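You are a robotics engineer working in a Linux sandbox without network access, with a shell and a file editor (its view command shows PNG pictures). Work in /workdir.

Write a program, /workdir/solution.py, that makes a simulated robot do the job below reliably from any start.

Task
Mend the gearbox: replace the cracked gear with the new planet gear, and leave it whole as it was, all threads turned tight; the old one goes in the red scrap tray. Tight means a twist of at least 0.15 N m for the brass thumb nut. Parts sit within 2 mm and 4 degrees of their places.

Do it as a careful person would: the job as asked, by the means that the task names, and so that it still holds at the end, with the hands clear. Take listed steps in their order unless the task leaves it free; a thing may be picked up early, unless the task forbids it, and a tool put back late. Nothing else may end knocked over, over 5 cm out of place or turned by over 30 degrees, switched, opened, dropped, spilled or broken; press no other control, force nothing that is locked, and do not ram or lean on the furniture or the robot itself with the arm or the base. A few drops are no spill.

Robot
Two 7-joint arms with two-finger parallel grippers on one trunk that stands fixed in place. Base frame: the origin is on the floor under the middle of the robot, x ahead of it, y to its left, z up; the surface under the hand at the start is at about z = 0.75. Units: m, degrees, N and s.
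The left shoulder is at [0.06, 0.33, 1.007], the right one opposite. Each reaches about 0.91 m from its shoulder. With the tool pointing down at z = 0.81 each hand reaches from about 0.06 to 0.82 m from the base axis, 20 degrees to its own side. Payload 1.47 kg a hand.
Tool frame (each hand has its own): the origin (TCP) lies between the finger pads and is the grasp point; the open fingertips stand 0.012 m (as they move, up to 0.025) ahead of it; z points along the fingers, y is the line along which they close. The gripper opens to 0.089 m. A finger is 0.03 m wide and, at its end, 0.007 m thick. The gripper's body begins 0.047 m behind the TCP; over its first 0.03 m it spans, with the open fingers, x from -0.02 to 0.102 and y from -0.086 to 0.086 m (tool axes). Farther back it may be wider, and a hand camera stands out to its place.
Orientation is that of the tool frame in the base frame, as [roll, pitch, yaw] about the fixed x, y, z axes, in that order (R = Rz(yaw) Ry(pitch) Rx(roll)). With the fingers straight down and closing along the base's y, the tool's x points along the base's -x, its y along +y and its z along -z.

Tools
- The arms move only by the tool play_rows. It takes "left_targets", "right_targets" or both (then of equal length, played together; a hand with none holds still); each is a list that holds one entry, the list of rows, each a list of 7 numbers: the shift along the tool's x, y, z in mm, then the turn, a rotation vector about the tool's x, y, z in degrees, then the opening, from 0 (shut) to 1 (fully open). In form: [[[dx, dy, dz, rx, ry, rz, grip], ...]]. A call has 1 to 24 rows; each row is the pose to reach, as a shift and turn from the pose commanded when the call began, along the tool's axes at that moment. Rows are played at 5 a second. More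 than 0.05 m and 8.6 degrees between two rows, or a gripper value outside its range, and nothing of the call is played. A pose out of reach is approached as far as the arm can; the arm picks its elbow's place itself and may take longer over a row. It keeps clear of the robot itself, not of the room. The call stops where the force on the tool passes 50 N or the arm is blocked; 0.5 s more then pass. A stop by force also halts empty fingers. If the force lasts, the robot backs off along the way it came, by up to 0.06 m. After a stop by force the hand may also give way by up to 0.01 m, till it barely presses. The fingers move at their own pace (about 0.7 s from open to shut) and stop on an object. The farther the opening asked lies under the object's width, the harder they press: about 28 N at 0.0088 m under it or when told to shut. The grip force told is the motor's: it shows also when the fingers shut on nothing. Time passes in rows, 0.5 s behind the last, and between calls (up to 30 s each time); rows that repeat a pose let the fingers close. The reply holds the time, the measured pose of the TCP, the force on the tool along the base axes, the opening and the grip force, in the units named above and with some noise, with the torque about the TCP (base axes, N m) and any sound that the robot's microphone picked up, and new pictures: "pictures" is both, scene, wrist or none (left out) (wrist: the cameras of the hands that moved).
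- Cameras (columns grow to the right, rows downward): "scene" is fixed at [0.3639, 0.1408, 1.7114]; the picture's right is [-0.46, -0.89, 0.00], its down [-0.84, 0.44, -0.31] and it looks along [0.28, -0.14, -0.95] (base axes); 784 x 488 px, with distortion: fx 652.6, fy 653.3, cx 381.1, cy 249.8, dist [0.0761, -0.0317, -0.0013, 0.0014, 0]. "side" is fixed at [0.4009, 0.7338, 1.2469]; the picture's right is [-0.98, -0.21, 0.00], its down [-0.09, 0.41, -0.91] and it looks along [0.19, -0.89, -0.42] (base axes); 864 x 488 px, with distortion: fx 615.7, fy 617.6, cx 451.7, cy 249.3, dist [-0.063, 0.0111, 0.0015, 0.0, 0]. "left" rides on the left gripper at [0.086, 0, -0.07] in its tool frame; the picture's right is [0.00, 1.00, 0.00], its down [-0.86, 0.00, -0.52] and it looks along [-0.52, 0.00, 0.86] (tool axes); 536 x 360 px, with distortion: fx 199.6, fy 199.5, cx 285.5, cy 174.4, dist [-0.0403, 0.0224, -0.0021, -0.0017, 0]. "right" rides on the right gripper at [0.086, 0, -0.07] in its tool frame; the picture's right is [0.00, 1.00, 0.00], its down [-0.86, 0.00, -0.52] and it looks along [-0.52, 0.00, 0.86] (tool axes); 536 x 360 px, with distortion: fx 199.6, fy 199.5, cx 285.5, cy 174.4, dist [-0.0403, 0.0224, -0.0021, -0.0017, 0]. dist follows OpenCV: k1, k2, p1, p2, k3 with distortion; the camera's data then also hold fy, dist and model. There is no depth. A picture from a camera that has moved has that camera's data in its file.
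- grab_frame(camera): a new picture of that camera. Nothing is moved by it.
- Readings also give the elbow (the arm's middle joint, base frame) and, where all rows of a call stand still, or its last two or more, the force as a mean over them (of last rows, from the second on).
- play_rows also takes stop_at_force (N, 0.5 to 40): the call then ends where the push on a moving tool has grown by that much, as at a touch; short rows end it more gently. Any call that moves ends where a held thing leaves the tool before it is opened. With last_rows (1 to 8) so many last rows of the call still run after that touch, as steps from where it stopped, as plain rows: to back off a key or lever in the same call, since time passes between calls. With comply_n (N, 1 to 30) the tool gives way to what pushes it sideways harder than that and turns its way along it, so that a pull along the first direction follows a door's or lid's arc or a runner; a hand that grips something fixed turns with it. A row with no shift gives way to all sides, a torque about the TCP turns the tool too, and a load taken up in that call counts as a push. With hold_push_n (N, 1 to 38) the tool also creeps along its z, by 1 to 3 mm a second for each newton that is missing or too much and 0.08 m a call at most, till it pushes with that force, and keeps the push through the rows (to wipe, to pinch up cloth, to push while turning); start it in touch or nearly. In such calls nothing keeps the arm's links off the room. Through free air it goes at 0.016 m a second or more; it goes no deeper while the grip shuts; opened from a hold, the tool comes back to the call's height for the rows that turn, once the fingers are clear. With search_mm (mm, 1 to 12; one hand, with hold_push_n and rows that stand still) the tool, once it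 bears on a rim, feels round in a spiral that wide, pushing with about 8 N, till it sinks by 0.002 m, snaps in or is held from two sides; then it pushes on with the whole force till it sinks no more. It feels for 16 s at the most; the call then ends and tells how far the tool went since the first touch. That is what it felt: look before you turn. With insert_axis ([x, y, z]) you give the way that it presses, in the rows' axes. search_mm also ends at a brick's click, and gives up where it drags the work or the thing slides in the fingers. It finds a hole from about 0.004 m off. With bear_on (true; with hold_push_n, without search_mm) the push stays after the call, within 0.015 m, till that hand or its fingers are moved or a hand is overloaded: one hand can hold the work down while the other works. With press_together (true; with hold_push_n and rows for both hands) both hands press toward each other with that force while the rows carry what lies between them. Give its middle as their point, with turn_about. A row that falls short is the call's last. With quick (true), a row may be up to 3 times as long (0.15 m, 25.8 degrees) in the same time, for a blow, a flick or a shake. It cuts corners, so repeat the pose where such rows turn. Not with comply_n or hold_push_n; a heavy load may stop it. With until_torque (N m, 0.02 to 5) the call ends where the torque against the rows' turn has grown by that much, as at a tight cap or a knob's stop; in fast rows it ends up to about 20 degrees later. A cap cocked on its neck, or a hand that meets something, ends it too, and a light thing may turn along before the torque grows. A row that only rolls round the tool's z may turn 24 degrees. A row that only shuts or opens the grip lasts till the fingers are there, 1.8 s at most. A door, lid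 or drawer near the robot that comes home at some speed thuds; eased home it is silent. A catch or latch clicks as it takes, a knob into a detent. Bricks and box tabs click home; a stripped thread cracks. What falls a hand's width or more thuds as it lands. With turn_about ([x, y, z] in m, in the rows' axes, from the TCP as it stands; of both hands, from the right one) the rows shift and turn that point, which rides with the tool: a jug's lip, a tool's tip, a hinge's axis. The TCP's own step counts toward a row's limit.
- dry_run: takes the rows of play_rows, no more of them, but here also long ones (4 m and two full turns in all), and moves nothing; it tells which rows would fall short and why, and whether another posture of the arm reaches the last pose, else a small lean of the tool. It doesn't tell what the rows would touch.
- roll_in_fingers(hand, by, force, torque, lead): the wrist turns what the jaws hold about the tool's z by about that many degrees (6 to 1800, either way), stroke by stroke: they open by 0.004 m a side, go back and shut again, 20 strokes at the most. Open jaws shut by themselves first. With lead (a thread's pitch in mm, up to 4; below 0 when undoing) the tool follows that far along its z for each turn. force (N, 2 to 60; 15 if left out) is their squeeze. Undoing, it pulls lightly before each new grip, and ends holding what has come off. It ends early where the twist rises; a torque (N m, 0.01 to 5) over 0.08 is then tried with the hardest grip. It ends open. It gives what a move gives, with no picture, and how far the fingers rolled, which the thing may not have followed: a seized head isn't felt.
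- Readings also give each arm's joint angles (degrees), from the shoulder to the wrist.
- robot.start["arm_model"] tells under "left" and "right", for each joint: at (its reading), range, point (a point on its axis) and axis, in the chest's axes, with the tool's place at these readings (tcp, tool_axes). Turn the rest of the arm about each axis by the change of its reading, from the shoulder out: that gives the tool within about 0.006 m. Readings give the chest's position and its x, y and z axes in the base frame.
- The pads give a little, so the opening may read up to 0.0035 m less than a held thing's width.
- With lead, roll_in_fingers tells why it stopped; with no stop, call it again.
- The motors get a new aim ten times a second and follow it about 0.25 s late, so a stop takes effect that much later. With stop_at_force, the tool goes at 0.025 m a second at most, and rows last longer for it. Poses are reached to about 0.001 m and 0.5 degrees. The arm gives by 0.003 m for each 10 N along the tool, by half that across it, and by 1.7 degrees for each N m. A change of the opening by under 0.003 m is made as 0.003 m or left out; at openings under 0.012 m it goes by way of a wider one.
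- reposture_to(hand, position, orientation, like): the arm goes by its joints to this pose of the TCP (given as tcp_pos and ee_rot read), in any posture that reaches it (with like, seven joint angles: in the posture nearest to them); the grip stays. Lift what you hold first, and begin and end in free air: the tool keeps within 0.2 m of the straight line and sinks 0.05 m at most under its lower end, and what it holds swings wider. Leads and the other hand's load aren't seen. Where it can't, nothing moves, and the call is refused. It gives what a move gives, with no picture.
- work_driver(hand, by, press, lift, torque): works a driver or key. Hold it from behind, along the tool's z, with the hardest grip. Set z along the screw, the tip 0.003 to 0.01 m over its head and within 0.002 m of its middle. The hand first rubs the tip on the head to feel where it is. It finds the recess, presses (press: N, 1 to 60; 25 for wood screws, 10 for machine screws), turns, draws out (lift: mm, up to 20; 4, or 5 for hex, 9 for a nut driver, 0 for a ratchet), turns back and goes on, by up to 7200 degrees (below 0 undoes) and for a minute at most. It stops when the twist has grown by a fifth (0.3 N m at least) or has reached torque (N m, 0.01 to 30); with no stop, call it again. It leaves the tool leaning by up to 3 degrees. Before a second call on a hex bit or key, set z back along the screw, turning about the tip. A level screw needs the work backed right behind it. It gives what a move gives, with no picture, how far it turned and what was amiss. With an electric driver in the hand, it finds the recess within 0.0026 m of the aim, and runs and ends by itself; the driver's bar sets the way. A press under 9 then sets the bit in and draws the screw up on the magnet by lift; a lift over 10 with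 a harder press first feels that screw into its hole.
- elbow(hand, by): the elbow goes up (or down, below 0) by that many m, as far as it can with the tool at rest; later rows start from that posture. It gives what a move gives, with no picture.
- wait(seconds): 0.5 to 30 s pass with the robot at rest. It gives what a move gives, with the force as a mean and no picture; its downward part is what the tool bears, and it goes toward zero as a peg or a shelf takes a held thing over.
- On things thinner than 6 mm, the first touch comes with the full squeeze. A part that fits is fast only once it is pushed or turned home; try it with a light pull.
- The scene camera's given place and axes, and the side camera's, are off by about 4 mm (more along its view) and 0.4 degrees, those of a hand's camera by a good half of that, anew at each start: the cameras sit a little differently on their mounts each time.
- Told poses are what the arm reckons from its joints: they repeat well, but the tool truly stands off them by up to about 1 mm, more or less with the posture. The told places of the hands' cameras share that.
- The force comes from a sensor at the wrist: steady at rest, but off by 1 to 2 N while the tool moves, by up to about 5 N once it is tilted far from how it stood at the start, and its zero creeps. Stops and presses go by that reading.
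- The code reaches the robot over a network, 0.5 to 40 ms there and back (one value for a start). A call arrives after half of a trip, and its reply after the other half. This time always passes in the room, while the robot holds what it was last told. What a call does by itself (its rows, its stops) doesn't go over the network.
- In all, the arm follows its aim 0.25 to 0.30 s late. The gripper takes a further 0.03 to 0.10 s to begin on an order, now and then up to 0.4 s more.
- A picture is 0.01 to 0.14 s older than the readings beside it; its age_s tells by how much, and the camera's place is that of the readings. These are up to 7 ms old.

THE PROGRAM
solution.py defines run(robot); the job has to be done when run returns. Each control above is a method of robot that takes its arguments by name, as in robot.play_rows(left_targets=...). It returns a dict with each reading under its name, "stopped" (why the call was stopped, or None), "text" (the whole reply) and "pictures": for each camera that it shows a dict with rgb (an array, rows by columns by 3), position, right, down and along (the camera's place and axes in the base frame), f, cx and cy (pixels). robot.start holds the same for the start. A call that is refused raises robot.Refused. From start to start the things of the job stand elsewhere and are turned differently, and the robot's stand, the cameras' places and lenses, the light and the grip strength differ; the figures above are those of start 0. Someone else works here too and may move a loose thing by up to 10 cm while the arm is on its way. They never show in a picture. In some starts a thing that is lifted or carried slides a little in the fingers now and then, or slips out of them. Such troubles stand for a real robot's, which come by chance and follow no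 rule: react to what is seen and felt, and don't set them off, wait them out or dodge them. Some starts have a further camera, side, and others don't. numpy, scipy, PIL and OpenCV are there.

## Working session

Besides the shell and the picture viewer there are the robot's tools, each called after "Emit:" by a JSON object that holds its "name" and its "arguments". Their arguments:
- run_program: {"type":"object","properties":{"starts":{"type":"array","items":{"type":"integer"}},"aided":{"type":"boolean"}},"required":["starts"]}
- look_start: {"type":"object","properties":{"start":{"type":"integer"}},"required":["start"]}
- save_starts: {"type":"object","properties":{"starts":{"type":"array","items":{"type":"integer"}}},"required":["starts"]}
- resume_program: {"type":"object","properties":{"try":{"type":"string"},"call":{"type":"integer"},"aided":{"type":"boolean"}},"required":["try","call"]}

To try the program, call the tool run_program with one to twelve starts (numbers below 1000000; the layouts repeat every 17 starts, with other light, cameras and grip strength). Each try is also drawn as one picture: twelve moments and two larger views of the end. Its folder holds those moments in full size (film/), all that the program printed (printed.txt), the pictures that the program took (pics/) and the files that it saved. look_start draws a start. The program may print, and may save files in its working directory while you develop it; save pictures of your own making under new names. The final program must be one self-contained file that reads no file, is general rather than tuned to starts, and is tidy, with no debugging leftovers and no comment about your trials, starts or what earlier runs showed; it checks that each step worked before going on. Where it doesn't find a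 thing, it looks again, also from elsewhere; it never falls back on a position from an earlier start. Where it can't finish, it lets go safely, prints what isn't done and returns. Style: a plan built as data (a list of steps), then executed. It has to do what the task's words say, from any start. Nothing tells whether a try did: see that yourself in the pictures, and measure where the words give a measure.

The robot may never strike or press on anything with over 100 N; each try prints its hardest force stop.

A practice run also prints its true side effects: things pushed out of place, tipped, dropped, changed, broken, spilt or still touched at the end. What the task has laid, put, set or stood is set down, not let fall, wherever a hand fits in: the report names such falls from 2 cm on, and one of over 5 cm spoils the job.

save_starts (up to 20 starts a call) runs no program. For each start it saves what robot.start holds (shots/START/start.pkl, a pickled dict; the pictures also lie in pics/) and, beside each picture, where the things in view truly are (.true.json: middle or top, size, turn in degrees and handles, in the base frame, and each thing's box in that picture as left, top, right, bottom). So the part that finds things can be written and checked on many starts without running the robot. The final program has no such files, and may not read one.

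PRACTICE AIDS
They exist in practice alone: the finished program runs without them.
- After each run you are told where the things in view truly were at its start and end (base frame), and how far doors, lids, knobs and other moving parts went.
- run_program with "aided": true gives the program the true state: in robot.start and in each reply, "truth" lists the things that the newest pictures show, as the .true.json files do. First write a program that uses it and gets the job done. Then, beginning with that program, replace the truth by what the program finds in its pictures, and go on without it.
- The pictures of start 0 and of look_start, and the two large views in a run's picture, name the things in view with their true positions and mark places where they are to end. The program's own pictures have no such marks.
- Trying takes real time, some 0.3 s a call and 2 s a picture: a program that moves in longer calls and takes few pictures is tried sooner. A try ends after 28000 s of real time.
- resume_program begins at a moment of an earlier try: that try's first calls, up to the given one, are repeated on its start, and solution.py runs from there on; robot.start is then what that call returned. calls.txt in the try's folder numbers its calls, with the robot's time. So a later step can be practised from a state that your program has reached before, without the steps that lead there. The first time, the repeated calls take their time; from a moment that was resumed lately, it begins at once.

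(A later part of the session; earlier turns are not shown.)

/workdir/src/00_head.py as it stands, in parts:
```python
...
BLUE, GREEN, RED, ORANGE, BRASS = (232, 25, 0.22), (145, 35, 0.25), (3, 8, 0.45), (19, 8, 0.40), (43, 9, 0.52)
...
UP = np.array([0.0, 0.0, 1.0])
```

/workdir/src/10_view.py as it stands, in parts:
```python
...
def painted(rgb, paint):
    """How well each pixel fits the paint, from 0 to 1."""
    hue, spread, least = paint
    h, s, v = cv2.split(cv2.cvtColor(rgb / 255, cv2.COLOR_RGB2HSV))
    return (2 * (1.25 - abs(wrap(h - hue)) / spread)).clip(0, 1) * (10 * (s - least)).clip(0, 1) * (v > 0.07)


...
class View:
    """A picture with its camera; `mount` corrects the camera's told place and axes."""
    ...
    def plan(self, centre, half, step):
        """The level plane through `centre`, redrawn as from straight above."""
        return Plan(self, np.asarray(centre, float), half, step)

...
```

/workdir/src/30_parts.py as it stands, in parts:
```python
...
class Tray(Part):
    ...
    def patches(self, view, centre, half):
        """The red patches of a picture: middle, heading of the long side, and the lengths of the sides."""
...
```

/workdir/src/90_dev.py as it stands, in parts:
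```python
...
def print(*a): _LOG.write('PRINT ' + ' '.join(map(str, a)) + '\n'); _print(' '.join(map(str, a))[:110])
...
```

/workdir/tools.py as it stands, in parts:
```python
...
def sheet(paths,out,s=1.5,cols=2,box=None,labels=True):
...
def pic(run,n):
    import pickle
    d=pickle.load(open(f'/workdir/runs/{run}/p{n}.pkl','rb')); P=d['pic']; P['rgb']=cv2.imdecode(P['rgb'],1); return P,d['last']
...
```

```bash
cd /workdir && sed -n 649,690p runs/019_start11/log.txt | cut -c1-330; ls runs/019_start11 | head -30; cat src/30_parts.py
```

```text
  best_pinch(,first nut) = None [8.9s]
  retrieve(,first nut) = None [19.3s]
    #423 t785 play l n10 [0.0, 0.0, -0.0, 0.0, 0.0, 232.7, 0.3] -> [597.7, 140.8, 899.9] [-180.0, 0.1, -135.3] F[-0.1, -0.1, 0.0] T0.02 w25.0 j[-25, 34, 55, 97, -31, 65, -96] 
    #424 t787 play l n6 [33.1, -53.7, 10.1, -0.0, 0.1, 45.0, 0.3] -> [612.5, 79.9, 889.6] [-180.0, -0.2, 179.8] F[-0.2, -0.4, 0.6] T0.02 w25.0 j[-17, 45, 58, 86, -40, 71, -133] 
    #425 t789 play l n5 [0.0, 0.0, 41.4, 0.0, -0.0, -0.0, 0.3] -> [612.4, 79.8, 848.3] [-180.0, -0.2, 179.9] F[-0.3, -0.1, 0.1] T0.03 w25.0 j[-16, 48, 56, 89, -42, 66, -132] stop_at_force=6
    #426 t790 play l n1 [0.0, 0.0, 0.0, 0.0, 0.0, 0.0, 0.0] -> [612.4, 80.0, 848.4] [-180.0, -0.2, 179.9] F[-0.4, 0.4, 0.1] T0.02 w16.8 j[-16, 48, 56, 89, -42, 66, -132] 
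    #427 t791 play l n5 [0.1, 0.0, -23.6, 0.0, -0.1, -0.0, 0.0] -> [612.1, 80.7, 872.3] [180.0, -0.2, -180.0] F[-0.4, -0.1, 0.2] T0.02 w0.0 j[-17, 47, 58, 88, -42, 69, -132] stop_at_force=12 || stopped in row 5 (left hand): the held thing left the tool; the commanded pose is now the measured one
PRINT trying again: the cover slipped out of the fingers
    #428 t792 play l n1 [0.1, 0.0, -17.8, -0.0, -0.0, 0.0, 0.0] -> [612.0, 80.8, 890.3] [-179.9, -0.2, 179.9] F[-0.3, -0.4, -0.1] T0.02 w0.0 j[-17, 46, 59, 86, -40, 71, -133] stop_at_force=15
    #429 t793 play l n1 [0.1, 0.0, -10.0, -0.0, -0.0, 0.1, 1.0] -> [611.9, 80.8, 899.7] [-179.9, -0.1, 179.9] F[-0.8, -0.1, -0.1] T0.02 w83.1 j[-17, 45, 59, 86, -40, 72, -133] 
    #430 t794 play l n2 [44.1, 21.2, 0.1, -0.0, -0.2, -7.7, 1.0] -> [567.7, 102.4, 899.3] [-180.0, 0.0, -172.5] F[-0.2, -0.1, -0.2] T0.03 w88.9 j[-27, 36, 63, 100, -36, 66, -125] 
    #431 t795 play l n2 [0.0, 0.0, 0.0, 0.0, 0.0, 0.0, 1.0] -> [568.2, 102.1, 899.6] [-180.0, -0.1, -172.6] F[-0.4, -0.4, 0.2] T0.03 w88.9 j[-27, 36, 63, 100, -35, 66, -126] pictures=wrist
      truth sun gea [586, 80, 811] -91/0; planet  [616, 80, 811] 12/0; planet  [571, 106, 811] -171/0; planet  [571, 54, 811] -110/0; ring ge [586, 81, 811] -90/0; gearbox [586, 80, 826] -90/0; brass t [597, 107, 814] -129/134; brass t [486, 150, 759] -76/0; brass t [485, 19, 759] 124/0; cracked [712, -93, 766] 90/0; red scr [71
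    #432 t796 play l n2 [0.0, 0.0, -0.0, 0.0, 0.0, -45.2, 1.0] -> [567.8, 102.0, 900.3] [179.8, -0.2, -126.9] F[-0.3, 0.0, -0.2] T0.01 w88.9 j[-21, 31, 54, 101, -28, 63, -84] 
    #433 t798 play l n6 [0.2, -49.5, -0.2, 0.1, -0.0, -44.8, 1.0] -> [607.3, 71.4, 900.3] [-179.8, -0.1, -82.3] F[-0.3, -0.3, 0.1] T0.02 w88.9 j[-7, 37, 43, 87, -26, 66, -41] 
    #434 t799 play l n2 [0.0, 0.0, 0.0, 0.0, 0.0, 0.0, 1.0] -> [607.2, 71.8, 900.5] [-179.7, -0.1, -82.5] F[-0.4, -0.3, -0.1] T0.03 w88.9 j[-7, 36, 43, 87, -26, 66, -42] pictures=wrist
      truth sun gea [586, 80, 811] -91/0; planet  [616, 80, 811] 12/0; planet  [571, 106, 811] -171/0; planet  [571, 54, 811] -110/0; ring ge [586, 81, 811] -90/0; gearbox [586, 80, 826] -90/0; brass t [597, 107, 814] -129/134; brass t [486, 150, 759] -76/0; brass t [485, 19, 759] 124/0; cracked [712, -93, 766] 90/0; red scr [71
    #435 t800 play l n2 [0.0, 0.0, -0.0, 0.0, 0.0, -45.1, 1.0] -> [607.4, 72.3, 900.1] [-179.9, 0.0, -37.0] F[0.0, -0.2, 0.4] T0.03 w88.9 j[-1, 34, 34, 88, -20, 65, 0] 
    #436 t801 play l n6 [0.1, -49.5, 0.1, -0.0, -0.1, -44.8, 1.0] -> [637.9, 111.5, 899.7] [-179.9, 0.2, 7.7] F[-0.8, 0.0, -0.3] T0.03 w88.9 j[1, 35, 26, 83, -16, 66, 38] 
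    #437 t802 play l n2 [0.0, 0.0, 0.0, 0.0, 0.0, 0.0, 1.0] -> [637.8, 111.8, 899.9] [-179.9, 0.2, 7.6] F[-0.2, -0.1, -0.3] T0.03 w88.9 j[1, 35, 26, 83, -16, 66, 38] pictures=wrist
      truth sun gea [586, 80, 811] -91/0; planet  [616, 80, 811] 12/0; planet  [571, 106, 811] -171/0; planet  [571, 54, 811] -110/0; ring ge [586, 81, 811] -90/0; gearbox [586, 80, 826] -90/0; brass t [597, 107, 814] -129/134; brass t [486, 150, 759] -76/0; brass t [485, 19, 759] 124/0; cracked [712, -93, 766] 90/0; red scr [71
    #438 t804 play l n7 [-35.2, -34.9, -0.0, -0.0, 0.0, -45.0, 1.0] -> [597.8, 141.5, 899.9] [179.9, 0.1, 52.7] F[-0.4, -0.2, 0.3] T0.02 w88.9 j[3, 24, 19, 99, -9, 59, 78] 
    #439 t805 play l n2 [0.0, 0.0, -0.0, 0.0, 0.0, -45.0, 1.0] -> [598.1, 141.4, 899.7] [-180.0, 0.2, 97.8] F[-0.5, -0.3, 0.1] T0.03 w88.9 j[9, 23, 12, 99, -5, 59, 120] 
    #440 t806 play l n1 [-0.0, 0.0, -0.1, 0.0, 0.0, 0.0, 1.0] -> [598.1, 141.3, 899.6] [180.0, 0.2, 97.5] F[-0.5, -0.4, 0.1] T0.03 w88.9 j[9, 23, 12, 99, -5, 59, 120] 
    #441 t807 play l n2 [0.0, 0.0, 0.0, 0.0, 0.0, 0.0, 1.0] -> [598.1, 141.3, 899.6] [180.0, 0.2, 97.5] F[-0.4, -0.4, 0.0] T0.03 w88.9 j[9, 23, 12, 99, -5, 59, 120] pictures=wrist
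      truth sun gea [586, 80, 811] -91/0; planet  [616, 80, 811] 12/0; planet  [571, 106, 811] -171/0; planet  [571, 54, 811] -110/0; ring ge [586, 81, 811] -90/0; gearbox [586, 80, 826] -90/0; brass t [597, 107, 814] -129/134; brass t [486, 150, 759] -76/0; brass t [485, 19, 759] 124/0; cracked [712, -93, 766] 90/0; red scr [71
  survey(,[602.6 106.7 820.5]) = (pic431,pic434,pic437,pic441) [0.3s]
  fit_pose(,first nut,(pic431,pic434,pic437,pic441),[564.  106.  856.1]) = (-0.02815,[540.5  89.1 798.7],axis[-0.5  -0.77  0.39]) [2.1s]
  fit_pose(,first nut,(pic431,pic434,pic437,pic441),[600.   78.  856.1]) = (0,[631.1  58.9 783.5],axis[-0.84 -0.35 -0.41]) [2.1s]
  fit_pose(,first nut,(pic431,pic434,pic437,pic441),[632.  110.  856.1]) = (0,[638.7 123.5 784.8],axis[0.15 0.92 0.37]) [2.0s]
  fit_pose(,first nut,(pic431,pic434,pic437,pic441),[604.  106.  832.1]) = (0.04015,[606.  112.8 818.3],axis[-0.73 -0.56 -0.39]) [2.2s]
    #442 t817 play l n5 [-8.8, -133.3, -0.1, 0.0, 0.1, 9.2, 1.0] -> [466.7, 115.3, 899.8] [-180.0, 0.0, 88.6] F[-0.4, 0.1, 0.1] T0.03 w88.9 j[12, 3, 16, 125, -1, 52, 117] 
    #443 t818 play l n2 [0.0, 0.0, 0.0, 0.0, 0.0, 0.0, 1.0] -> [466.7, 115.2, 900.0] [-179.9, 0.0, 88.6] F[-0.5, -0.3, -0.1] T0.03 w88.9 j[12, 3, 16, 125, -1, 52, 117] pictures=wrist
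      truth sun gea [586, 80, 811] -91/0; planet  [616, 80, 811] 12/0; planet  [571, 106, 811] -171/0; planet  [571, 54, 811] -110/0; ring ge [586, 81, 811] -90/0; gearbox [586, 80, 826] -90/0; brass t [597, 107, 814] -129/134; brass t [486, 150, 759] -76/0; brass t [485, 19, 759] 124/0; cracked [712, -93, 766] 90/0; red scr [71
    #444 t819 play l n2 [0.0, 0.0, -0.0, 0.0, 0.0, 45.2, 1.0] -> [466.7, 115.2, 900.0] [-179.9, 0.0, 43.0] F[-0.3, 0.0, 0.0] T0.01 w88.9 j[11, 3, 17, 125, -1, 52, 72] 
    #445 t821 play l n6 [0.2, 49.6, -0.1, -0.0, 0.0, 44.8, 1.0] -> [501.4, 79.2, 900.6] [-179.8, 0.0, -1.7] F[-0.4, -0.3, 0.2] T0.03 w88.9 j[11, 12, 20, 114, -5, 55, 32] 
    #446 t822 play l n2 [0.0, 0.0, 0.0, 0.0, 0.0, 0.0, 1.0] -> [501.1, 79.3, 900.6] [-179.8, 0.0, -1.5] F[-0.3, -0.2, 0.2] T0.03 w88.9 j[11, 12, 20, 114, -5, 54, 32] pictures=wrist
      truth sun gea [586, 80, 811] -91/0; planet  [616, 80, 811] 12/0; planet  [571, 106, 811] -171/0; planet  [571, 54, 811] -110/0; ring ge [586, 81, 811] -90/0; gearbox [586, 80, 826] -90/0; brass t [597, 107, 814] -129/134; brass t [486, 150, 759] -76/0; brass t [485, 19, 759] 124/0; cracked [712, -93, 766] 90/0; red scr [71
    #447 t824 play l n7 [-35.1, 35.1, 0.1, -0.1, 0.0, 44.9, 1.0] -> [465.1, 45.1, 900.3] [-179.7, -0.1, -46.7] F[-0.3, 0.0, 0.2] T0.01 w88.9 j[10, 10, 26, 118, -6, 54, -7] 
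    #448 t825 play l n2 [0.0, 0.0, -0.0, 0.0, 0.0, 45.1, 1.0] -> [465.0, 45.3, 900.2] [-179.7, -0.1, -91.9] F[-0.6, -0.2, 0.1] T0.04 w88.9 j[7, 10, 30, 118, -6, 53, -52] 
    #449 t826 play l n1 [0.1, 0.0, 0.0, -0.1, 0.0, -0.1, 1.0] -> [465.0, 45.0, 900.3] [-179.7, -0.1, -91.8] F[-0.7, -0.3, 0.3] T0.03 w88.9 j[7, 10, 30, 118, -6, 53, -52] 
    #450 t826 play l n2 [0.0, 0.0, 0.0, 0.0, 0.0, 0.0, 1.0] -> [465.0, 45.1, 900.3] [-179.7, -0.1, -91.8] F[-0.5, -0.2, 0.1] T0.03 w88.9 j[7, 10, 30, 118, -6, 53, -52] pictures=wrist
calls.txt
film
film.png
log.txt
p11.pkl
p14.pkl
p196.pkl
p199.pkl
p202.pkl
p206.pkl
p219.pkl
p223.pkl
p23.pkl
p237.pkl
p240.pkl
p243.pkl
p247.pkl
p25.pkl
p258.pkl
p27.pkl
p275.pkl
p285.pkl
p29.pkl
p293.pkl
p299.pkl
p309.pkl
p320.pkl
p328.pkl
p339.pkl
p349.pkl

# ---------------------------------------------------------------- the parts

Drum = namedtuple("Drum", "radius low high inner off heading", defaults=(0.0, 0.0, 0.0))


@lru_cache(maxsize=None)
def surface(drums, step):
    """Points about `step` apart on upright cylinders or tubes, each `off` the origin at its heading."""
    def ticks(first, last):
        return np.linspace(first, last, int((last - first) / step) + 2)

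    points = []
    for radius, low, high, inner, off, bearing in drums:
        profile = {(r, z) for z in (low, high) for r in ticks(inner, radius)}
        profile |= {(r, z) for r in (inner, radius) for z in ticks(low, high) if r}
        points += [r * spokes(int(2 * np.pi * r / step) + 1) + UP * z + off * unit(bearing) for r, z in sorted(profile)]
    return np.vstack(points)


class Part:
    """A loose part: `place` is the middle of its underside, `turn` the heading of a tooth, spoke or long side.

    `hints` gives places where a wide picture may show it; `measure` gives place and turn from a close one.
    """
    radius = height = width = opening = bore = 0.0
    drums = ()          # its shape, with the bulk of it first
    ledge = 0.0         # height of what lies under the fingertips beside the grip
    clearance = 0.002   # how far the fingertips stay above that
    grip_circle = 0.0   # how far from its middle it is gripped

    def __init__(self, name, paint):
        self.name, self.paint, self.place, self.turn = name, paint, None, 0.0
        self.tilt = Rotation.identity()
        self.seat = None        # where it belongs in the gearbox
        self.fitted = False
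        self.astray = False     # fallen, so that it may lie anywhere and anyhow
        self.missed = []        # tool axes with which it was tried in vain since it fell
        self.swing = 35.0       # the roll of the wrist with which it is best picked up

    @property
    def axis(self):
        return self.tilt.apply(UP)

    def tipped(self, yaw):
        """By how much its top is tipped toward a heading."""
        return float(np.degrees(np.arctan2(self.axis @ unit(yaw), self.axis[2])))

    def lay(self, place, rotation):
        """Note a pose that may be any way up."""
        self.place, self.tilt = place, Rotation.align_vectors([rotation.apply(UP)], [UP])[0]
        self.turn = heading((self.tilt.inv() * rotation).apply(unit(0)))

    def stand(self, place, fitted=False):
        self.place, self.tilt, self.fitted = place, Rotation.identity(), fitted
        self.astray, self.missed = False, []

    def posed(self, points):
        return self.place + (self.tilt * Rotation.from_euler("z", self.turn, degrees=True)).apply(points)

    def points(self, step=0.004):
        return self.posed(surface(self.drums, step))

    def confirm(self, views):
        """Put right what the outline of a fallen part leaves in doubt."""

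    def put_lean(self, upright, leans):
        """The lean, out of a range, at which to let go of the part, given the lean at which it would be upright."""
        return np.clip(upright, *leans)

    def handles(self):
        """The pieces by which it can be gripped after a fall."""
        return self.drums

    def grips(self):
        """Each way to take the part: the hand's yaw, the point under the fingertips, and how much worse it is."""
        return [(yaw, self.place, 0) for yaw in range(0, 360, 10)]

    def measure_held(self, view, place, turn):
        """Place and turn of the part in the hand, given where it is thought to be; None if it does not show there."""
        return self.measure(view, place, 0.007)

    def hints(self, view, centre, half):
        plan = view.plan(centre + UP * 0.7 * self.height, half, 0.002)
        colour = self.colour(plan.rgb) * plan.seen
        score = plan.band(colour, 0.3 * self.radius, 0.8 * self.radius) - plan.band(
            colour, self.radius + 0.008, self.radius + 0.014)
        return [at(point, centre[2]) for point in plan.peaks(score, 0.3, 1.8 * self.radius)]


class Nut(Part):
    radius, height, width, opening, bore = NUT_RADIUS, NUT_HEIGHT, 2 * NUT_RADIUS, 0.40, NUT_HOLE
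    drums = (Drum(NUT_RADIUS, COLLAR_HEIGHT, NUT_HEIGHT), Drum(COLLAR_RADIUS, 0, COLLAR_HEIGHT))
    clearance = 0.0035

    @staticmethod
    def colour(rgb):
        """Brass, or the glare of its polished face."""
        return np.maximum(painted(rgb, BRASS), ((rgb[..., :2].min(-1) - 200) / 25).clip(0, 1))

    def measure(self, view, guess, reach):
        hole = find_hole(view, guess + UP * self.height, NUT_HOLE, reach, self.colour, rim=3.0)
        return None if hole is None else (hole - UP * self.height, 0.0)

    def confirm(self, views):
        """A nut that lies flat has much the same outline either way up; but on its head, its far edge seems nearer its hole."""
        middle, radii, edges = self.posed(UP * self.height / 2), np.linspace(0.0045, 0.0135, 19), []
        for view in views if abs(self.axis[2]) > 0.94 else []:
            hole = find_hole(view, middle + UP * self.height / 2, NUT_HOLE, 0.004, self.colour, rim=3.0)
            if hole is not None:
                away = spokes(72) @ unit(heading(hole - view.place)) > 0.96
                rgb = view.around(hole, radii)[0][away].mean(0)
                edges.append(radii[1 + np.argmax(np.linalg.norm(rgb[2:] - rgb[:-2], axis=1))])
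        if edges and (np.median(edges) > 0.01) != (self.axis[2] > 0):
            self.lay(2 * middle - self.place, self.tilt * Rotation.from_euler("x", np.pi))


class Gear(Part):
    radius, height, width, opening, bore = GEAR_RADIUS, GEAR_HEIGHT, 2 * HUB_RADIUS, 0.33, BORE_RADIUS
    ledge = TEETH_HEIGHT
    drums = (Drum(GEAR_RADIUS, 0, TEETH_HEIGHT), Drum(HUB_RADIUS, TEETH_HEIGHT, GEAR_HEIGHT))
    PITCH, PROPPED = 360 / GEAR_TEETH, 134

    def __init__(self, name, paint):
        super().__init__(name, paint)
        self.mesh = 0.0         # angle from the hand's yaw to a tooth that the gearbox wants
        self.set_back = 0.003   # the hub is held off the fingers' middle, so that they clear the ring gear

    def colour(self, rgb):
        if self.paint != PALE:
            return painted(rgb, ORANGE)
        low, high = rgb.min(-1), rgb.max(-1)
        return (low > 0.65 * high) * (low / np.percentile(low, 40).clip(15) - 1).clip(0, 1) ** 0.5

    def face(self, rgb):
        return 1.0 * (rgb.min(-1) > 0.6 * rgb.max(-1)) if self.paint == PALE else painted(rgb, (16, 14, 0.3))

    def teeth(self, view, place):
        """Heading of a tooth, from the gear's outline; in a slanting view, from the side that faces the camera."""
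        edges = [view.around(place + UP * z, np.linspace(0.0178, 0.0192, 4), 8 * GEAR_TEETH)[0] for z in (0, TEETH_HEIGHT)]
        tooth = np.min([((rgb[..., 0] - rgb[..., 1]) / (rgb[..., 0] + 25)).clip(0).mean(1) for rgb in edges], 0)
        slanting = apart(view.place, place) > 0.4 * (view.place[2] - place[2])
        off = abs(wrap(np.arange(len(tooth)) * 360 / len(tooth) - heading(view.place - place)))
        return ripple(tooth, GEAR_TEETH, (1 - off / 40).clip(0) if slanting else 1.0)[0]

    def measure(self, view, guess, reach):
        bore = find_hole(view, guess + UP * self.height, BORE_RADIUS, reach, self.face, rim=1.9)
        return None if bore is None else (bore - UP * self.height, self.teeth(view, bore - UP * self.height))

    def put_lean(self, upright, leans):
        """On its edge it would topple; if it cannot be righted at once, it is left propped on its hub."""
        left = upright - np.clip(upright, *leans)
        return np.clip(upright - np.sign(left) * self.PROPPED * (abs(left) > 60), *leans)

    def on_pin(self):
        """Whether it lies so close to its stud that the stud must pass through its bore."""
        disc = self.posed(UP * TEETH_HEIGHT / 2)
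        return self.seat is not None and apart(disc, self.seat) < 0.006 and disc[2] < self.seat[2] + STUD_TOP - PLATE_TOP

    def grips(self):
        yaws = self.turn - self.mesh + self.PITCH * np.arange(GEAR_TEETH)
        return [(yaw, self.place - more * self.set_back * unit(yaw), 2 * (more - 1)) for yaw in yaws for more in (1, 2.5)]


class Cover(Part):
    radius, height, width, opening, bore = RING_RADIUS, COVER_HEIGHT, BOSS_WIDTH, 0.30, BORE_RADIUS
    bosses = tuple(Drum(BOSS_WIDTH / 2, 0, COVER_HEIGHT, 0, STUD_CIRCLE, bearing) for bearing in (0, 120, 240))
    drums = (Drum(RING_RADIUS, 0, COVER_HEIGHT, COVER_INNER), *bosses,
             *[Drum(SPOKE_WIDTH / 2, 0, COVER_HEIGHT, 0, off, bearing) for off in (0.004, 0.011, 0.018, 0.042) for bearing in (0, 120, 240)])
    grip_circle = 0.026

    @staticmethod
    def colour(rgb):
        return painted(rgb, BLUE)

    def hints(self, view, centre, half, step=0.002):
        plan = view.plan(centre + UP * self.height, half + 0.075, step)
        blue = self.colour(plan.rgb) * plan.seen
        score = plan.band(blue, COVER_INNER, self.radius) - plan.band(blue, 0.064, 0.072) - 0.4 * plan.band(blue, 0.016, 0.04)
        score *= np.linalg.norm(plan.points - at(centre, plan.points[0, 0, 2]), axis=-1) < 1.42 * half
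        return [at(point, centre[2]) for point in plan.peaks(score, 0.3, 0.1)]

    def measure(self, view, guess, reach):
        for place in self.hints(view, guess, reach, 0.001)[:1]:
            top = place + UP * self.height
            blue = self.colour(view.around(top, np.linspace(0.016, 0.042, 8))[0]).mean(1)
            turn = self.turn + wrap(ripple(blue, 3)[0] - self.turn, 120)
            return self.by_holes(view, place, turn) or (place, turn)
        return None

    def measure_held(self, view, place, turn):
        """From the two holes away from the fingers; how far apart they seem tells how much the cover sags."""
        wanted = sorted(studs_of(place + UP * self.height, turn), key=lambda point: apart(point, view.place))[:2]
        holes = [find_hole(view, point, COVER_HOLE, 0.005, self.colour, rim=2.6) for point in wanted]
        if any(hole is None for hole in holes):
            return None
        one, other = view.place + (holes - view.place) * apart(*wanted) / apart(*holes)
        twist, sag = wrap(heading(one - other) - heading(wanted[0] - wanted[1])), wanted[0][2] - one[2]
        ahead = unit(heading(place - np.mean(wanted, 0)) + twist)
        tipped = -np.degrees(sag / (self.grip_circle + STUD_CIRCLE / 2))
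        middle = (one + other) / 2 + STUD_CIRCLE / 2 * (ahead - UP * np.radians(tipped))
        down = -UP - ahead * np.radians(tipped)
        return (middle + self.height * down, turn + twist, tipped) if abs(tipped) < 10 else None

    def lay(self, place, rotation):
        """Either face may be up."""
        if rotation.apply(UP)[2] < 0:
            place, rotation = place + rotation.apply(UP * self.height), rotation * Rotation.from_euler("x", np.pi)
        super().lay(place, rotation)

    def by_holes(self, view, place, turn):
        """Place and turn from the holes for the studs, or None if fewer than two of them show."""
        wanted = np.array(studs_of(place + UP * self.height, turn))
        holes = [find_hole(view, point, COVER_HOLE, 0.005, self.colour, rim=2.6) for point in wanted]
        pairs = [(k, hole) for k, hole in enumerate(holes) if hole is not None]
        if len(pairs) < 2:
            return None
        fit = least_squares(lambda q: np.concatenate([(studs_of(at(q, 0), q[2])[k] - hole)[:2] * 1000 for k, hole in pairs]),
                            [*place[:2], turn], x_scale=[0.001, 0.001, 1])
        return (at(fit.x, place[2]), float(fit.x[2])) if abs(fit.fun).max() < 0.8 else None

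    def grips(self):
        return [(yaw, self.place + self.grip_circle * unit(yaw), 0) for yaw in self.turn + np.array([0, 120, 240])]

    def handles(self):
        rim = (RING_RADIUS - COVER_INNER) / 2
        return [*self.bosses, *[Drum(rim, 0, COVER_HEIGHT, 0, RING_RADIUS - rim, bearing) for bearing in range(0, 360, 30)]]


class Tray(Part):
    radius, height = np.hypot(*TRAY_SIZE) / 2, TRAY_HEIGHT

    def patches(self, view, centre, half):
        """The red patches of a picture: middle, heading of the long side, and the lengths of the sides."""
        plan = view.plan(centre + UP * self.height, half, 0.002)
        red = ((painted(plan.rgb, RED) > 0.5) & plan.seen).astype(np.uint8)
        outlines = cv2.findContours(cv2.morphologyEx(red, cv2.MORPH_OPEN, np.ones((3, 3))), cv2.RETR_EXTERNAL,
                                    cv2.CHAIN_APPROX_SIMPLE)[0]
        for outline in sorted(outlines, key=cv2.contourArea, reverse=True):
            if cv2.contourArea(outline) * plan.step ** 2 > 0.2 * np.prod(TRAY_SIZE):
                middle, sides, angle = cv2.minAreaRect(outline)
                middle = at(plan.points[0, 0, :2] + np.array(middle) * plan.step, centre[2])
                yield middle, angle + 90 * (sides[1] > sides[0]), (np.sort(sides)[::-1] + 1) * plan.step

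    def hints(self, view, centre, half):
        return [middle for middle, _, _ in self.patches(view, centre, half)]

    def measure(self, view, guess, reach):
        for middle, turn, sides in self.patches(view, guess, reach + 0.09):
            if abs(sides - TRAY_SIZE).max() < 0.012:
                return middle, turn
        return None

    def inside(self, points):
        x, y = (abs((points - self.place) @ unit(self.turn + a)) for a in (0, 90))
        return (x < TRAY_SIZE[0] / 2 - 0.004) & (y < TRAY_SIZE[1] / 2 - 0.004) & (points[..., 2] < self.place[2] + self.height)

    def holds(self, view, part):
        """Whether the tray's floor shows a patch that is not red, as large as that part."""
        plan = view.plan(self.place + UP * 0.01, self.radius, 0.001)
        inside = self.inside(plan.points) & plan.seen
        pale = (plan.rgb.min(-1) > 0.6 * plan.rgb.max(-1)) & (plan.rgb.min(-1) > 1.5 * np.median(plan.rgb.min(-1)[inside]))
        return (pale & inside).sum() * plan.step ** 2 > 0.3 * np.pi * part.radius ** 2

    def points(self, step=0.004):
        long, short = np.diag([*TRAY_SIZE, 0])[:2] / 2
        rim = [side * a + f * b for a, b in ((long, short), (short, long)) for side in (-1, 1)
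               for f in np.linspace(-1, 1, int(TRAY_SIZE[0] / step) + 2)]
        return self.posed(np.vstack([rim + UP * z for z in np.linspace(0, self.height, int(self.height / step) + 2)]))
```

```bash
cd /workdir && cat ed.py && grep -n "tray is not where" runs/019_start3/log.txt && n=$(grep -n "tray is not where" runs/019_start3/log.txt | head -1 | cut -d: -f1) && sed -n "$((n-16)),$((n+14))p" runs/019_start3/log.txt | cut -c1-260; grep -l "tray is not where" runs/*/printed.txt
```

```text
def rep(path, *pairs):
    path='/workdir/src/'+path; s=open(path).read()
    for a,b in zip(pairs[::2],pairs[1::2]):
        assert s.count(a)==1,(path,s.count(a),a[:70]); s=s.replace(a,b)
    open(path,'w').write(s)
def between(path, start, end, new):
    path='/workdir/src/'+path; s=open(path).read()
    assert s.count(start)==1,(path,s.count(start),start); i=s.index(start); j=s.index(end,i+len(start)) if end else len(s)
    open(path,'w').write(s[:i]+new+s[j:])
486:PRINT trying again: the tray is not where it was
    #328 t591 play l n7 [123.8, -132.2, -0.7, 0.2, 0.0, 45.0, 0.4] -> [577.3, -77.6, 890.7] [179.8, 0.1, -179.9] F[-0.3, 0.5, 0.3] T-0.01 w35.6 j[46, 43, -12, 69, 8, 69, -146] 
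    #329 t592 play l n2 [0.0, 0.0, 0.0, 0.0, 0.0, 0.0, 0.4] -> [576.7, -78.1, 890.3] [179.9, 0.1, 179.7] F[-0.6, 0.4, 0.3] T-0.02 w35.6 j[46, 42, -12, 69, 8, 69, -146] pictures=wrist
      truth sun gea [586, 80, 811] -89/0; planet  [616, 80, 811] 10/0; planet  [619, 171, 762] -43/0; planet  [571, 54, 811] -110/0; ring ge [586, 80, 811] -90/0; gearbox [526, 230, 756] -80/0; brass t [435, 89, 757] 22/0; brass t [486, 140, 759] -81/0; brass 
  measure(scrap tray,pic329,[557.3 -78.4 752.3],0.018) = ([557.5 -78.  752.3],143.1) [0.0s]
  look_closely(,scrap tray,[557.3 -78.4 752.3]) = (pic329,True) [0.1s]
  locate(,scrap tray) = pic329 [0.1s]
    #330 t594 play l n7 [5.6, 181.0, 0.2, 0.0, 0.0, -44.7, 0.3] -> [570.7, 102.2, 890.3] [-179.6, 0.1, -135.5] F[-0.3, 0.2, 0.1] T-0.01 w24.4 j[45, 22, -24, 103, 11, 57, -119] 
    #331 t595 play l n4 [0.0, 0.0, -0.0, 0.0, 0.0, -75.0, 0.3] -> [571.7, 102.9, 890.5] [180.0, -0.1, -60.2] F[-0.5, 0.4, 0.0] T-0.02 w24.4 j[56, 26, -38, 102, 18, 59, -48] 
    #332 t596 play l n1 [0.0, -0.1, 0.0, -0.0, -0.1, -0.0, 0.3] -> [571.7, 102.9, 890.3] [180.0, -0.1, -60.4] F[-0.7, 0.5, 0.0] T-0.02 w24.4 j[56, 26, -38, 102, 18, 59, -49] 
    #333 t598 play l n6 [-0.0, 0.0, 52.0, 0.0, -0.0, -0.0, 0.3] -> [572.0, 103.5, 837.7] [180.0, -0.1, -60.5] F[0.0, 0.4, 0.4] T-0.01 w24.4 j[54, 30, -35, 104, 21, 52, -51] stop_at_force=6
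    #334 t599 play l n1 [0.0, 0.0, 0.0, 0.0, 0.0, 0.0, 0.0] -> [571.8, 102.8, 837.8] [180.0, -0.1, -60.4] F[-0.6, 0.6, 0.5] T-0.01 w17.6 j[54, 30, -35, 104, 21, 52, -51] 
    #335 t602 play l n9 [0.1, 0.1, -41.6, 0.0, -0.0, -0.0, 0.0] -> [571.6, 103.1, 880.0] [180.0, -0.1, -60.4] F[-0.4, 0.5, -0.4] T-0.01 w17.6 j[55, 26, -36, 102, 18, 57, -48] stop_at_force=12
    #336 t604 play l n7 [150.2, 101.8, 0.1, -0.0, -0.0, 19.6, 0.0] -> [557.5, -78.4, 879.7] [179.8, -0.3, -79.8] F[-0.5, 0.5, 0.0] T-0.02 w17.6 j[58, 42, -28, 76, 20, 67, -51] 
    #337 t604 grab  camera=left || taken
      truth sun gea [586, 80, 811] -93/0; planet  [616, 80, 811] 11/0; planet  [619, 171, 762] -43/0; planet  [571, 54, 811] -110/0; ring ge [586, 80, 811] -90/0; gearbox [526, 230, 756] -80/0; brass t [435, 89, 757] 22/0; brass t [486, 140, 759] -81/0; brass 
  measure(scrap tray,pic337,[557.5 -78.  752.3],0.02) = None [0.0s]
PRINT trying again: the tray is not where it was
    #338 t605 play l n1 [0.3, 0.2, -10.5, 0.0, 0.3, -0.2, 0.0] -> [557.4, -78.0, 890.8] [179.8, -0.3, -79.8] F[-0.3, 0.4, 0.0] T-0.03 w17.6 j[58, 41, -28, 75, 20, 68, -51] stop_at_force=15
  free_spot(,cracked gear,[521.2   0.5 752.3],) = [425.  -10.7 752.3] [0.0s]
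    #339 t606 play l n1 [-0.3, 0.0, -3.7, 0.0, -0.0, -0.0, 0.0] -> [556.8, -78.1, 893.7] [-179.8, -0.3, -79.8] F[-0.6, 0.6, 0.0] T-0.01 w17.6 j[58, 41, -28, 76, 20, 68, -51] 
    #340 t607 play l n5 [-86.6, 118.3, -0.6, -0.0, -0.2, 5.2, 0.0] -> [425.2, -13.0, 893.7] [-179.9, 0.0, -85.0] F[-0.2, 0.2, -0.3] T-0.01 w17.6 j[72, 12, -30, 117, 7, 53, -47] 
    #341 t611 play l n8 [-0.0, -0.0, 80.2, -0.0, 0.0, -0.0, 0.0] -> [425.2, -13.8, 813.0] [-179.9, 0.0, -85.0] F[-0.4, 0.3, 0.0] T-0.02 w17.6 j[71, 21, -29, 120, 15, 42, -52] stop_at_force=6
    #342 t615 play l n17 [0.0, 0.1, 17.3, -0.0, -0.0, -0.0, 0.0] -> [425.5, -13.8, 796.3] [-179.9, 0.0, -85.0] F[-0.5, 0.4, 0.2] T-0.01 w17.6 j[70, 23, -27, 121, 16, 40, -53] stop_at_force=2.5
    #343 t618 play l n16 [-0.1, -0.1, 15.6, -0.0, 0.1, -0.0, 0.0] -> [425.6, -14.0, 786.9] [-180.0, 0.0, -85.0] F[-0.3, 0.2, 0.4] T-0.02 w17.6 j[69, 24, -27, 121, 17, 39, -54] stop_at_force=2.5 || stopped in row 12 (left hand): the force on the tool changed by
    #344 t619 play l n1 [0.0, 0.0, 0.0, 0.0, 0.0, 0.0, 0.3] -> [425.6, -14.0, 786.8] [-180.0, 0.0, -85.0] F[-0.4, 0.3, 0.1] T-0.02 w28.8 j[69, 24, -27, 121, 17, 39, -54] 
    #345 t620 play l n4 [-0.0, -0.0, -103.4, -0.0, 0.0, 0.0, 0.3] -> [425.0, -13.3, 890.6] [-179.9, 0.0, -85.0] F[-0.4, 0.4, 0.1] T-0.02 w28.8 j[71, 12, -29, 117, 8, 53, -47] 
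  set_down(,left,[425.  -10.7 752.3]) = None [0.1s]
    #346 t622 play l n1 [-0.6, 0.4, -10.0, -0.0, 0.0, -0.0, 1.0] -> [425.3, -12.4, 899.9] [-179.9, -0.1, -85.0] F[-0.4, 0.3, 0.1] T-0.01 w88.8 j[71, 11, -29, 116, 7, 54, -47] 
    #347 t624 play l n7 [-13.1, 33.0, -0.1, -0.0, -0.0, 45.0, 1.0] -> [391.1, -2.4, 901.0] [-179.8, 0.2, -130.4] F[-0.4, 0.2, 0.0] T-0.02 w88.8 j[69, 5, -24, 123, 2, 52, -87] 
    #348 t625 play l n3 [0.0, 0.0, -0.0, 0.0, 0.0, 63.0, 1.0] -> [391.3, -2.7, 900.8] [-179.8, -0.1, 166.5] F[-0.4, 0.6, 0.1] T-0.02 w88.8 j[64, 5, -19, 123, 2, 52, -150] 
    #349 t626 play l n1 [-0.0, -0.1, 0.2, -0.0, 0.0, -0.1, 1.0] -> [391.3, -2.6, 900.7] [-179.8, -0.1, 166.8] F[-0.4, 0.4, 0.3] T-0.02 w88.8 j[64, 5, -19, 123, 2, 52, -150] 
runs/014_start3/printed.txt
runs/019_start3/printed.txt
```

```bash
cd /workdir && cat src/10_view.py src/20_find.py; cat tools.py
```

```text
# ---------------------------------------------------------------- pictures

def unit(degrees):
    """The level unit vector at that heading."""
    a = np.radians(degrees)
    return np.array([np.cos(a), np.sin(a), 0.0])


def spokes(count):
    """Level unit vectors at even steps round the circle."""
    angles = np.arange(count) * 2 * np.pi / count
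    return np.stack([np.cos(angles), np.sin(angles), np.zeros(count)], -1)


def heading(v):
    return float(np.degrees(np.arctan2(v[1], v[0])))


def wrap(angle, period=360.0):
    return (angle + period / 2) % period - period / 2


def apart(a, b):
    """Distance between two points as seen from above."""
    return float(np.hypot(a[0] - b[0], a[1] - b[1]))


def at(point, z):
    return np.array([point[0], point[1], z], float)


def without_cast(rgb):
    """The picture with its grey things made neutral."""
    high, low = rgb.max(-1), rgb.min(-1)
    grey = rgb[(high - low < 0.25 * high) & (high > 40) & (high < 240)]
    if len(grey) < 1000:
        return rgb
    cast = np.median(grey / grey.mean(-1, keepdims=True), 0)
    return (rgb / cast).clip(0, 255).astype(np.float32)


def painted(rgb, paint):
    """How well each pixel fits the paint, from 0 to 1."""
    hue, spread, least = paint
    h, s, v = cv2.split(cv2.cvtColor(rgb / 255, cv2.COLOR_RGB2HSV))
    return (2 * (1.25 - abs(wrap(h - hue)) / spread)).clip(0, 1) * (10 * (s - least)).clip(0, 1) * (v > 0.07)


def brightness(rgb):
    return np.log(rgb.mean(-1) + 8)


class View:
    """A picture with its camera; `mount` corrects the camera's told place and axes."""

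    def __init__(self, picture, mount=None):
        self.picture = picture
        self.rgb = without_cast(np.asarray(picture["rgb"], np.float32))
        self.bench_grey = np.median(self.rgb[:len(self.rgb) // 2].mean(-1))
        self.focal = np.array([picture["f"], picture.get("fy", picture["f"])], float)
        self.middle = np.array([picture["cx"], picture["cy"]], float)
        self.dist = np.array(picture.get("dist", np.zeros(5)), float)
        self.told_place = np.array(picture["position"], float)
        self.told_axes = np.array([picture[k] for k in ("right", "down", "along")], float).T
        self.remount(np.zeros(6) if mount is None else mount)

    def remount(self, mount):
        self.place = self.told_place + self.told_axes @ mount[:3]
        self.axes = self.told_axes @ Rotation.from_rotvec(mount[3:]).as_matrix()

    def project(self, points):
        q = (np.asarray(points, float) - self.place) @ self.axes
        depth = np.maximum(q[..., 2], 1e-4)
        x, y = np.clip(q[..., 0] / depth, -2, 2), np.clip(q[..., 1] / depth, -2, 2)
        k1, k2, p1, p2, k3 = self.dist
        r2 = x * x + y * y
        radial = 1 + r2 * (k1 + r2 * (k2 + r2 * k3))
        u = x * radial + 2 * p1 * x * y + p2 * (r2 + 2 * x * x)
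        v = y * radial + p1 * (r2 + 2 * y * y) + 2 * p2 * x * y
        return np.stack([u, v], -1) * self.focal + self.middle

    def sample(self, points):
        """Colours at a 2-D array of points in space, and which of them are in the picture."""
        uv = self.project(points).astype(np.float32)
        rows, cols = self.rgb.shape[:2]
        seen = (uv[..., 0] > 1) & (uv[..., 0] < cols - 2) & (uv[..., 1] > 1) & (uv[..., 1] < rows - 2)
        colours = cv2.remap(self.rgb, uv[..., 0], uv[..., 1], cv2.INTER_CUBIC, borderMode=cv2.BORDER_REPLICATE)
        return np.clip(colours, 0, 255), seen

    def clear(self, points):
        """Which points lie in the part of a hand camera's picture that the wide open fingers leave free."""
        across, down, along = np.moveaxis((points - self.place) @ self.axes, -1, 0)
        return down < np.where(abs(across) < 0.3 * along, 0.6, 0.17) * along

    def plan(self, centre, half, step):
        """The level plane through `centre`, redrawn as from straight above."""
        return Plan(self, np.asarray(centre, float), half, step)

    def around(self, centre, radii, count=72):
        """Colours on level circles about `centre`: one row for each heading."""
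        return self.sample(centre + spokes(count)[:, None] * np.asarray(radii)[None, :, None])


class Plan:
    """A top view: columns run along x, rows along y."""

    def __init__(self, view, centre, half, step):
        ticks = np.arange(-round(half / step), round(half / step) + 1) * step
        self.step = step
        self.points = centre + np.stack([*np.meshgrid(ticks, ticks), np.zeros((len(ticks),) * 2)], -1)
        self.rgb, self.seen = view.sample(self.points)

    def kernel(self, reach):
        """Coordinates of a square filter that reaches so far from its middle."""
        ticks = np.arange(-np.ceil(reach / self.step), np.ceil(reach / self.step) + 1) * self.step
        return np.meshgrid(ticks, ticks)

    def mean(self, image, mask):
        return cv2.filter2D(image.astype(np.float32), -1, (mask / mask.sum()).astype(np.float32))

    def band(self, image, inner, outer):
        """Mean of `image` over a ring about each point."""
        r = np.hypot(*self.kernel(outer))
        return self.mean(image, (r >= inner) & (r <= outer))

    def peaks(self, score, least, spacing, most=8):
        score, found = np.where(self.seen, score, -np.inf), []
        while len(found) < most and score.max() > least:
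            index = np.unravel_index(np.argmax(score), score.shape)
            found.append(self.points[index].copy())
            score[np.linalg.norm(self.points - found[-1], axis=-1) < spacing] = -np.inf
        return found

# ---------------------------------------------------------------- measuring in a picture

def find_hole(view, guess, radius, reach, face, rim=2.0):
    """The middle of a dark round hole in a level face, within `reach` of `guess`; None if there is none.

    `face` tells how well colours fit that face, which reaches `rim` times as far out as the hole.
    """
    plan = view.plan(guess, reach + (rim + 0.5) * radius, radius / 10)
    light = brightness(plan.rgb)
    x, y = plan.kernel(rim * radius)
    r, bearing = np.hypot(x, y), np.arctan2(y, x)
    border = (r > 1.25 * radius) & (r < rim * radius)
    sides = [plan.mean(light, border & (np.cos(bearing - a) > 0.7)) for a in np.arange(6) * np.pi / 3]
    darker = np.sort(sides, 0)[:3].mean(0) - plan.band(light, 0, 0.8 * radius)
    darker *= (plan.mean(face(plan.rgb), border) > 0.5) & (np.linalg.norm(plan.points - guess, axis=-1) < reach)
    for middle in plan.peaks(darker, 0.2, 1.0, most=1):
        return fit_edge(view, middle, radius)
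    return None


def fit_edge(view, centre, radius):
    """The middle of the circle of about that radius along which the brightness rises outward."""
    radii, count = radius * np.linspace(0.4, 1.6, 25), 48
    for _ in range(3):
        rise = np.diff(view.around(centre, radii, count)[0].mean(-1), axis=1).clip(0) ** 2 + 1e-9
        edge = rise @ (radii[1:] + radii[:-1]) / 2 / rise.sum(1)
        weight = np.sqrt(rise.sum(1) / np.median(rise.sum(1))).clip(0, 1)
        fit = least_squares(lambda q: weight * (spokes(count)[:, :2] @ q[:2] + q[2] - edge / radius), [0, 0, 1],
                            loss="soft_l1", f_scale=0.05)
        centre = centre + [*fit.x[:2] * radius, 0]
    return centre


def ripple(values, order, weight=1.0):
    """Heading and strength of the pattern that repeats `order` times in values taken round a circle."""
    weight = weight * np.ones(len(values))
    turns = np.exp(2j * np.pi * order * np.arange(len(values)) / len(values))
    wave = np.average((values - np.average(values, weights=weight)) * turns, weights=weight)
    return float(np.degrees(np.angle(wave)) / order), float(abs(wave))


def studs_of(centre, turn, scale=1.0):
    return [centre + scale * STUD_CIRCLE * unit(turn + 120 * k) for k in range(3)]


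def calibrate(sightings, top, turn, height_doubt):
    """Fit a hand camera's mount and the gearbox's place to the nuts' holes, seen from several sides.

    `sightings` holds (view, number of the nut, pixel). Returns the mount, the point amid the nuts' tops,
    the first nut's heading and the worst miss in pixels.
    """
    def misses(q):
        studs, pixels = studs_of(q[6:9], q[9]), []
        for view, k, seen in sightings:
            view.remount(q[:6])
            pixels.append((view.project(studs[k]) - seen) / 0.3)
        return np.concatenate([*pixels, q[:3] / 0.003, q[3:6] / np.radians(0.25), [(q[8] - top[2]) / height_doubt]])

    fit = least_squares(misses, [*np.zeros(6), *top, turn], x_scale=[0.001] * 9 + [1.0])
    return fit.x[:6], fit.x[6:9], float(fit.x[9]), 0.3 * abs(fit.fun[:-7]).max()
import cv2, numpy as np
def crop(path, box, s, out):
    im=cv2.imread(path); l,t,r,b=box
    cv2.imwrite(out, cv2.resize(im[t:b,l:r],None,fx=s,fy=s,interpolation=cv2.INTER_CUBIC))
def sheet(paths,out,s=1.5,cols=2,box=None,labels=True):
    ims=[]
    for p in paths:
        im=cv2.imread(p) if isinstance(p,str) else p
        if box: l,t,r,b=box; im=im[t:b,l:r]
        im=cv2.resize(im,None,fx=s,fy=s,interpolation=cv2.INTER_CUBIC)
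        if labels and isinstance(p,str): cv2.putText(im,p.split('/')[-1][:-4],(4,16),0,0.5,(0,255,255),1)
        ims.append(im)
    H=max(i.shape[0] for i in ims); W=max(i.shape[1] for i in ims)
    ims=[cv2.copyMakeBorder(i,0,H-i.shape[0],0,W-i.shape[1],0) for i in ims]
    while len(ims)%cols: ims.append(ims[0]*0)
    cv2.imwrite(out,np.vstack([np.hstack(ims[i:i+cols]) for i in range(0,len(ims),cols)]))
def pic(run,n):
    import pickle
    d=pickle.load(open(f'/workdir/runs/{run}/p{n}.pkl','rb')); P=d['pic']; P['rgb']=cv2.imdecode(P['rgb'],1); return P,d['last']
def state(run,k):
    import pickle,zlib,base64
    return pickle.loads(zlib.decompress(base64.b64decode(open(f'/workdir/runs/{run}/state{k}.txt').read())))
```

```bash
cd /workdir && cat dev.py && export OMP_NUM_THREADS=1 && cat > /tmp/a.py <<'E'
import sys; sys.path.insert(0,'/workdir')
from dev import *
from tools import *
P,l=pic('019_start3',337); v=View(P)
t=Tray('t',RED); g=np.array([.5575,-.078,.7523])
print(list(t.patches(v,g,0.11)))
pl=v.plan(g+UP*t.height,0.11,0.001)
sheet([P['rgb'][...,::-1].copy(), pl.rgb[...,::-1].astype(np.uint8), np.dstack([(painted(pl.rgb,RED)*255).astype(np.uint8)]*3)],'v/a.png',s=1.3,cols=3)
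E
python3 /tmp/a.py
```

```text
import glob,pickle,json,sys
exec(''.join(open(f).read() for f in sorted(glob.glob('/workdir/src/[0-8]*.py'))))
from tools import *
def load(p): return pickle.load(open(p,'rb'))
def bgr(a): return np.ascontiguousarray(np.clip(a,0,255).astype(np.uint8)[...,::-1])
def truth(d,name): return [t for t in d['last']['truth'] if t['name']==name]
S8=[1,2,4,6,8,9,10,13,14,15,16,17]
[]
```

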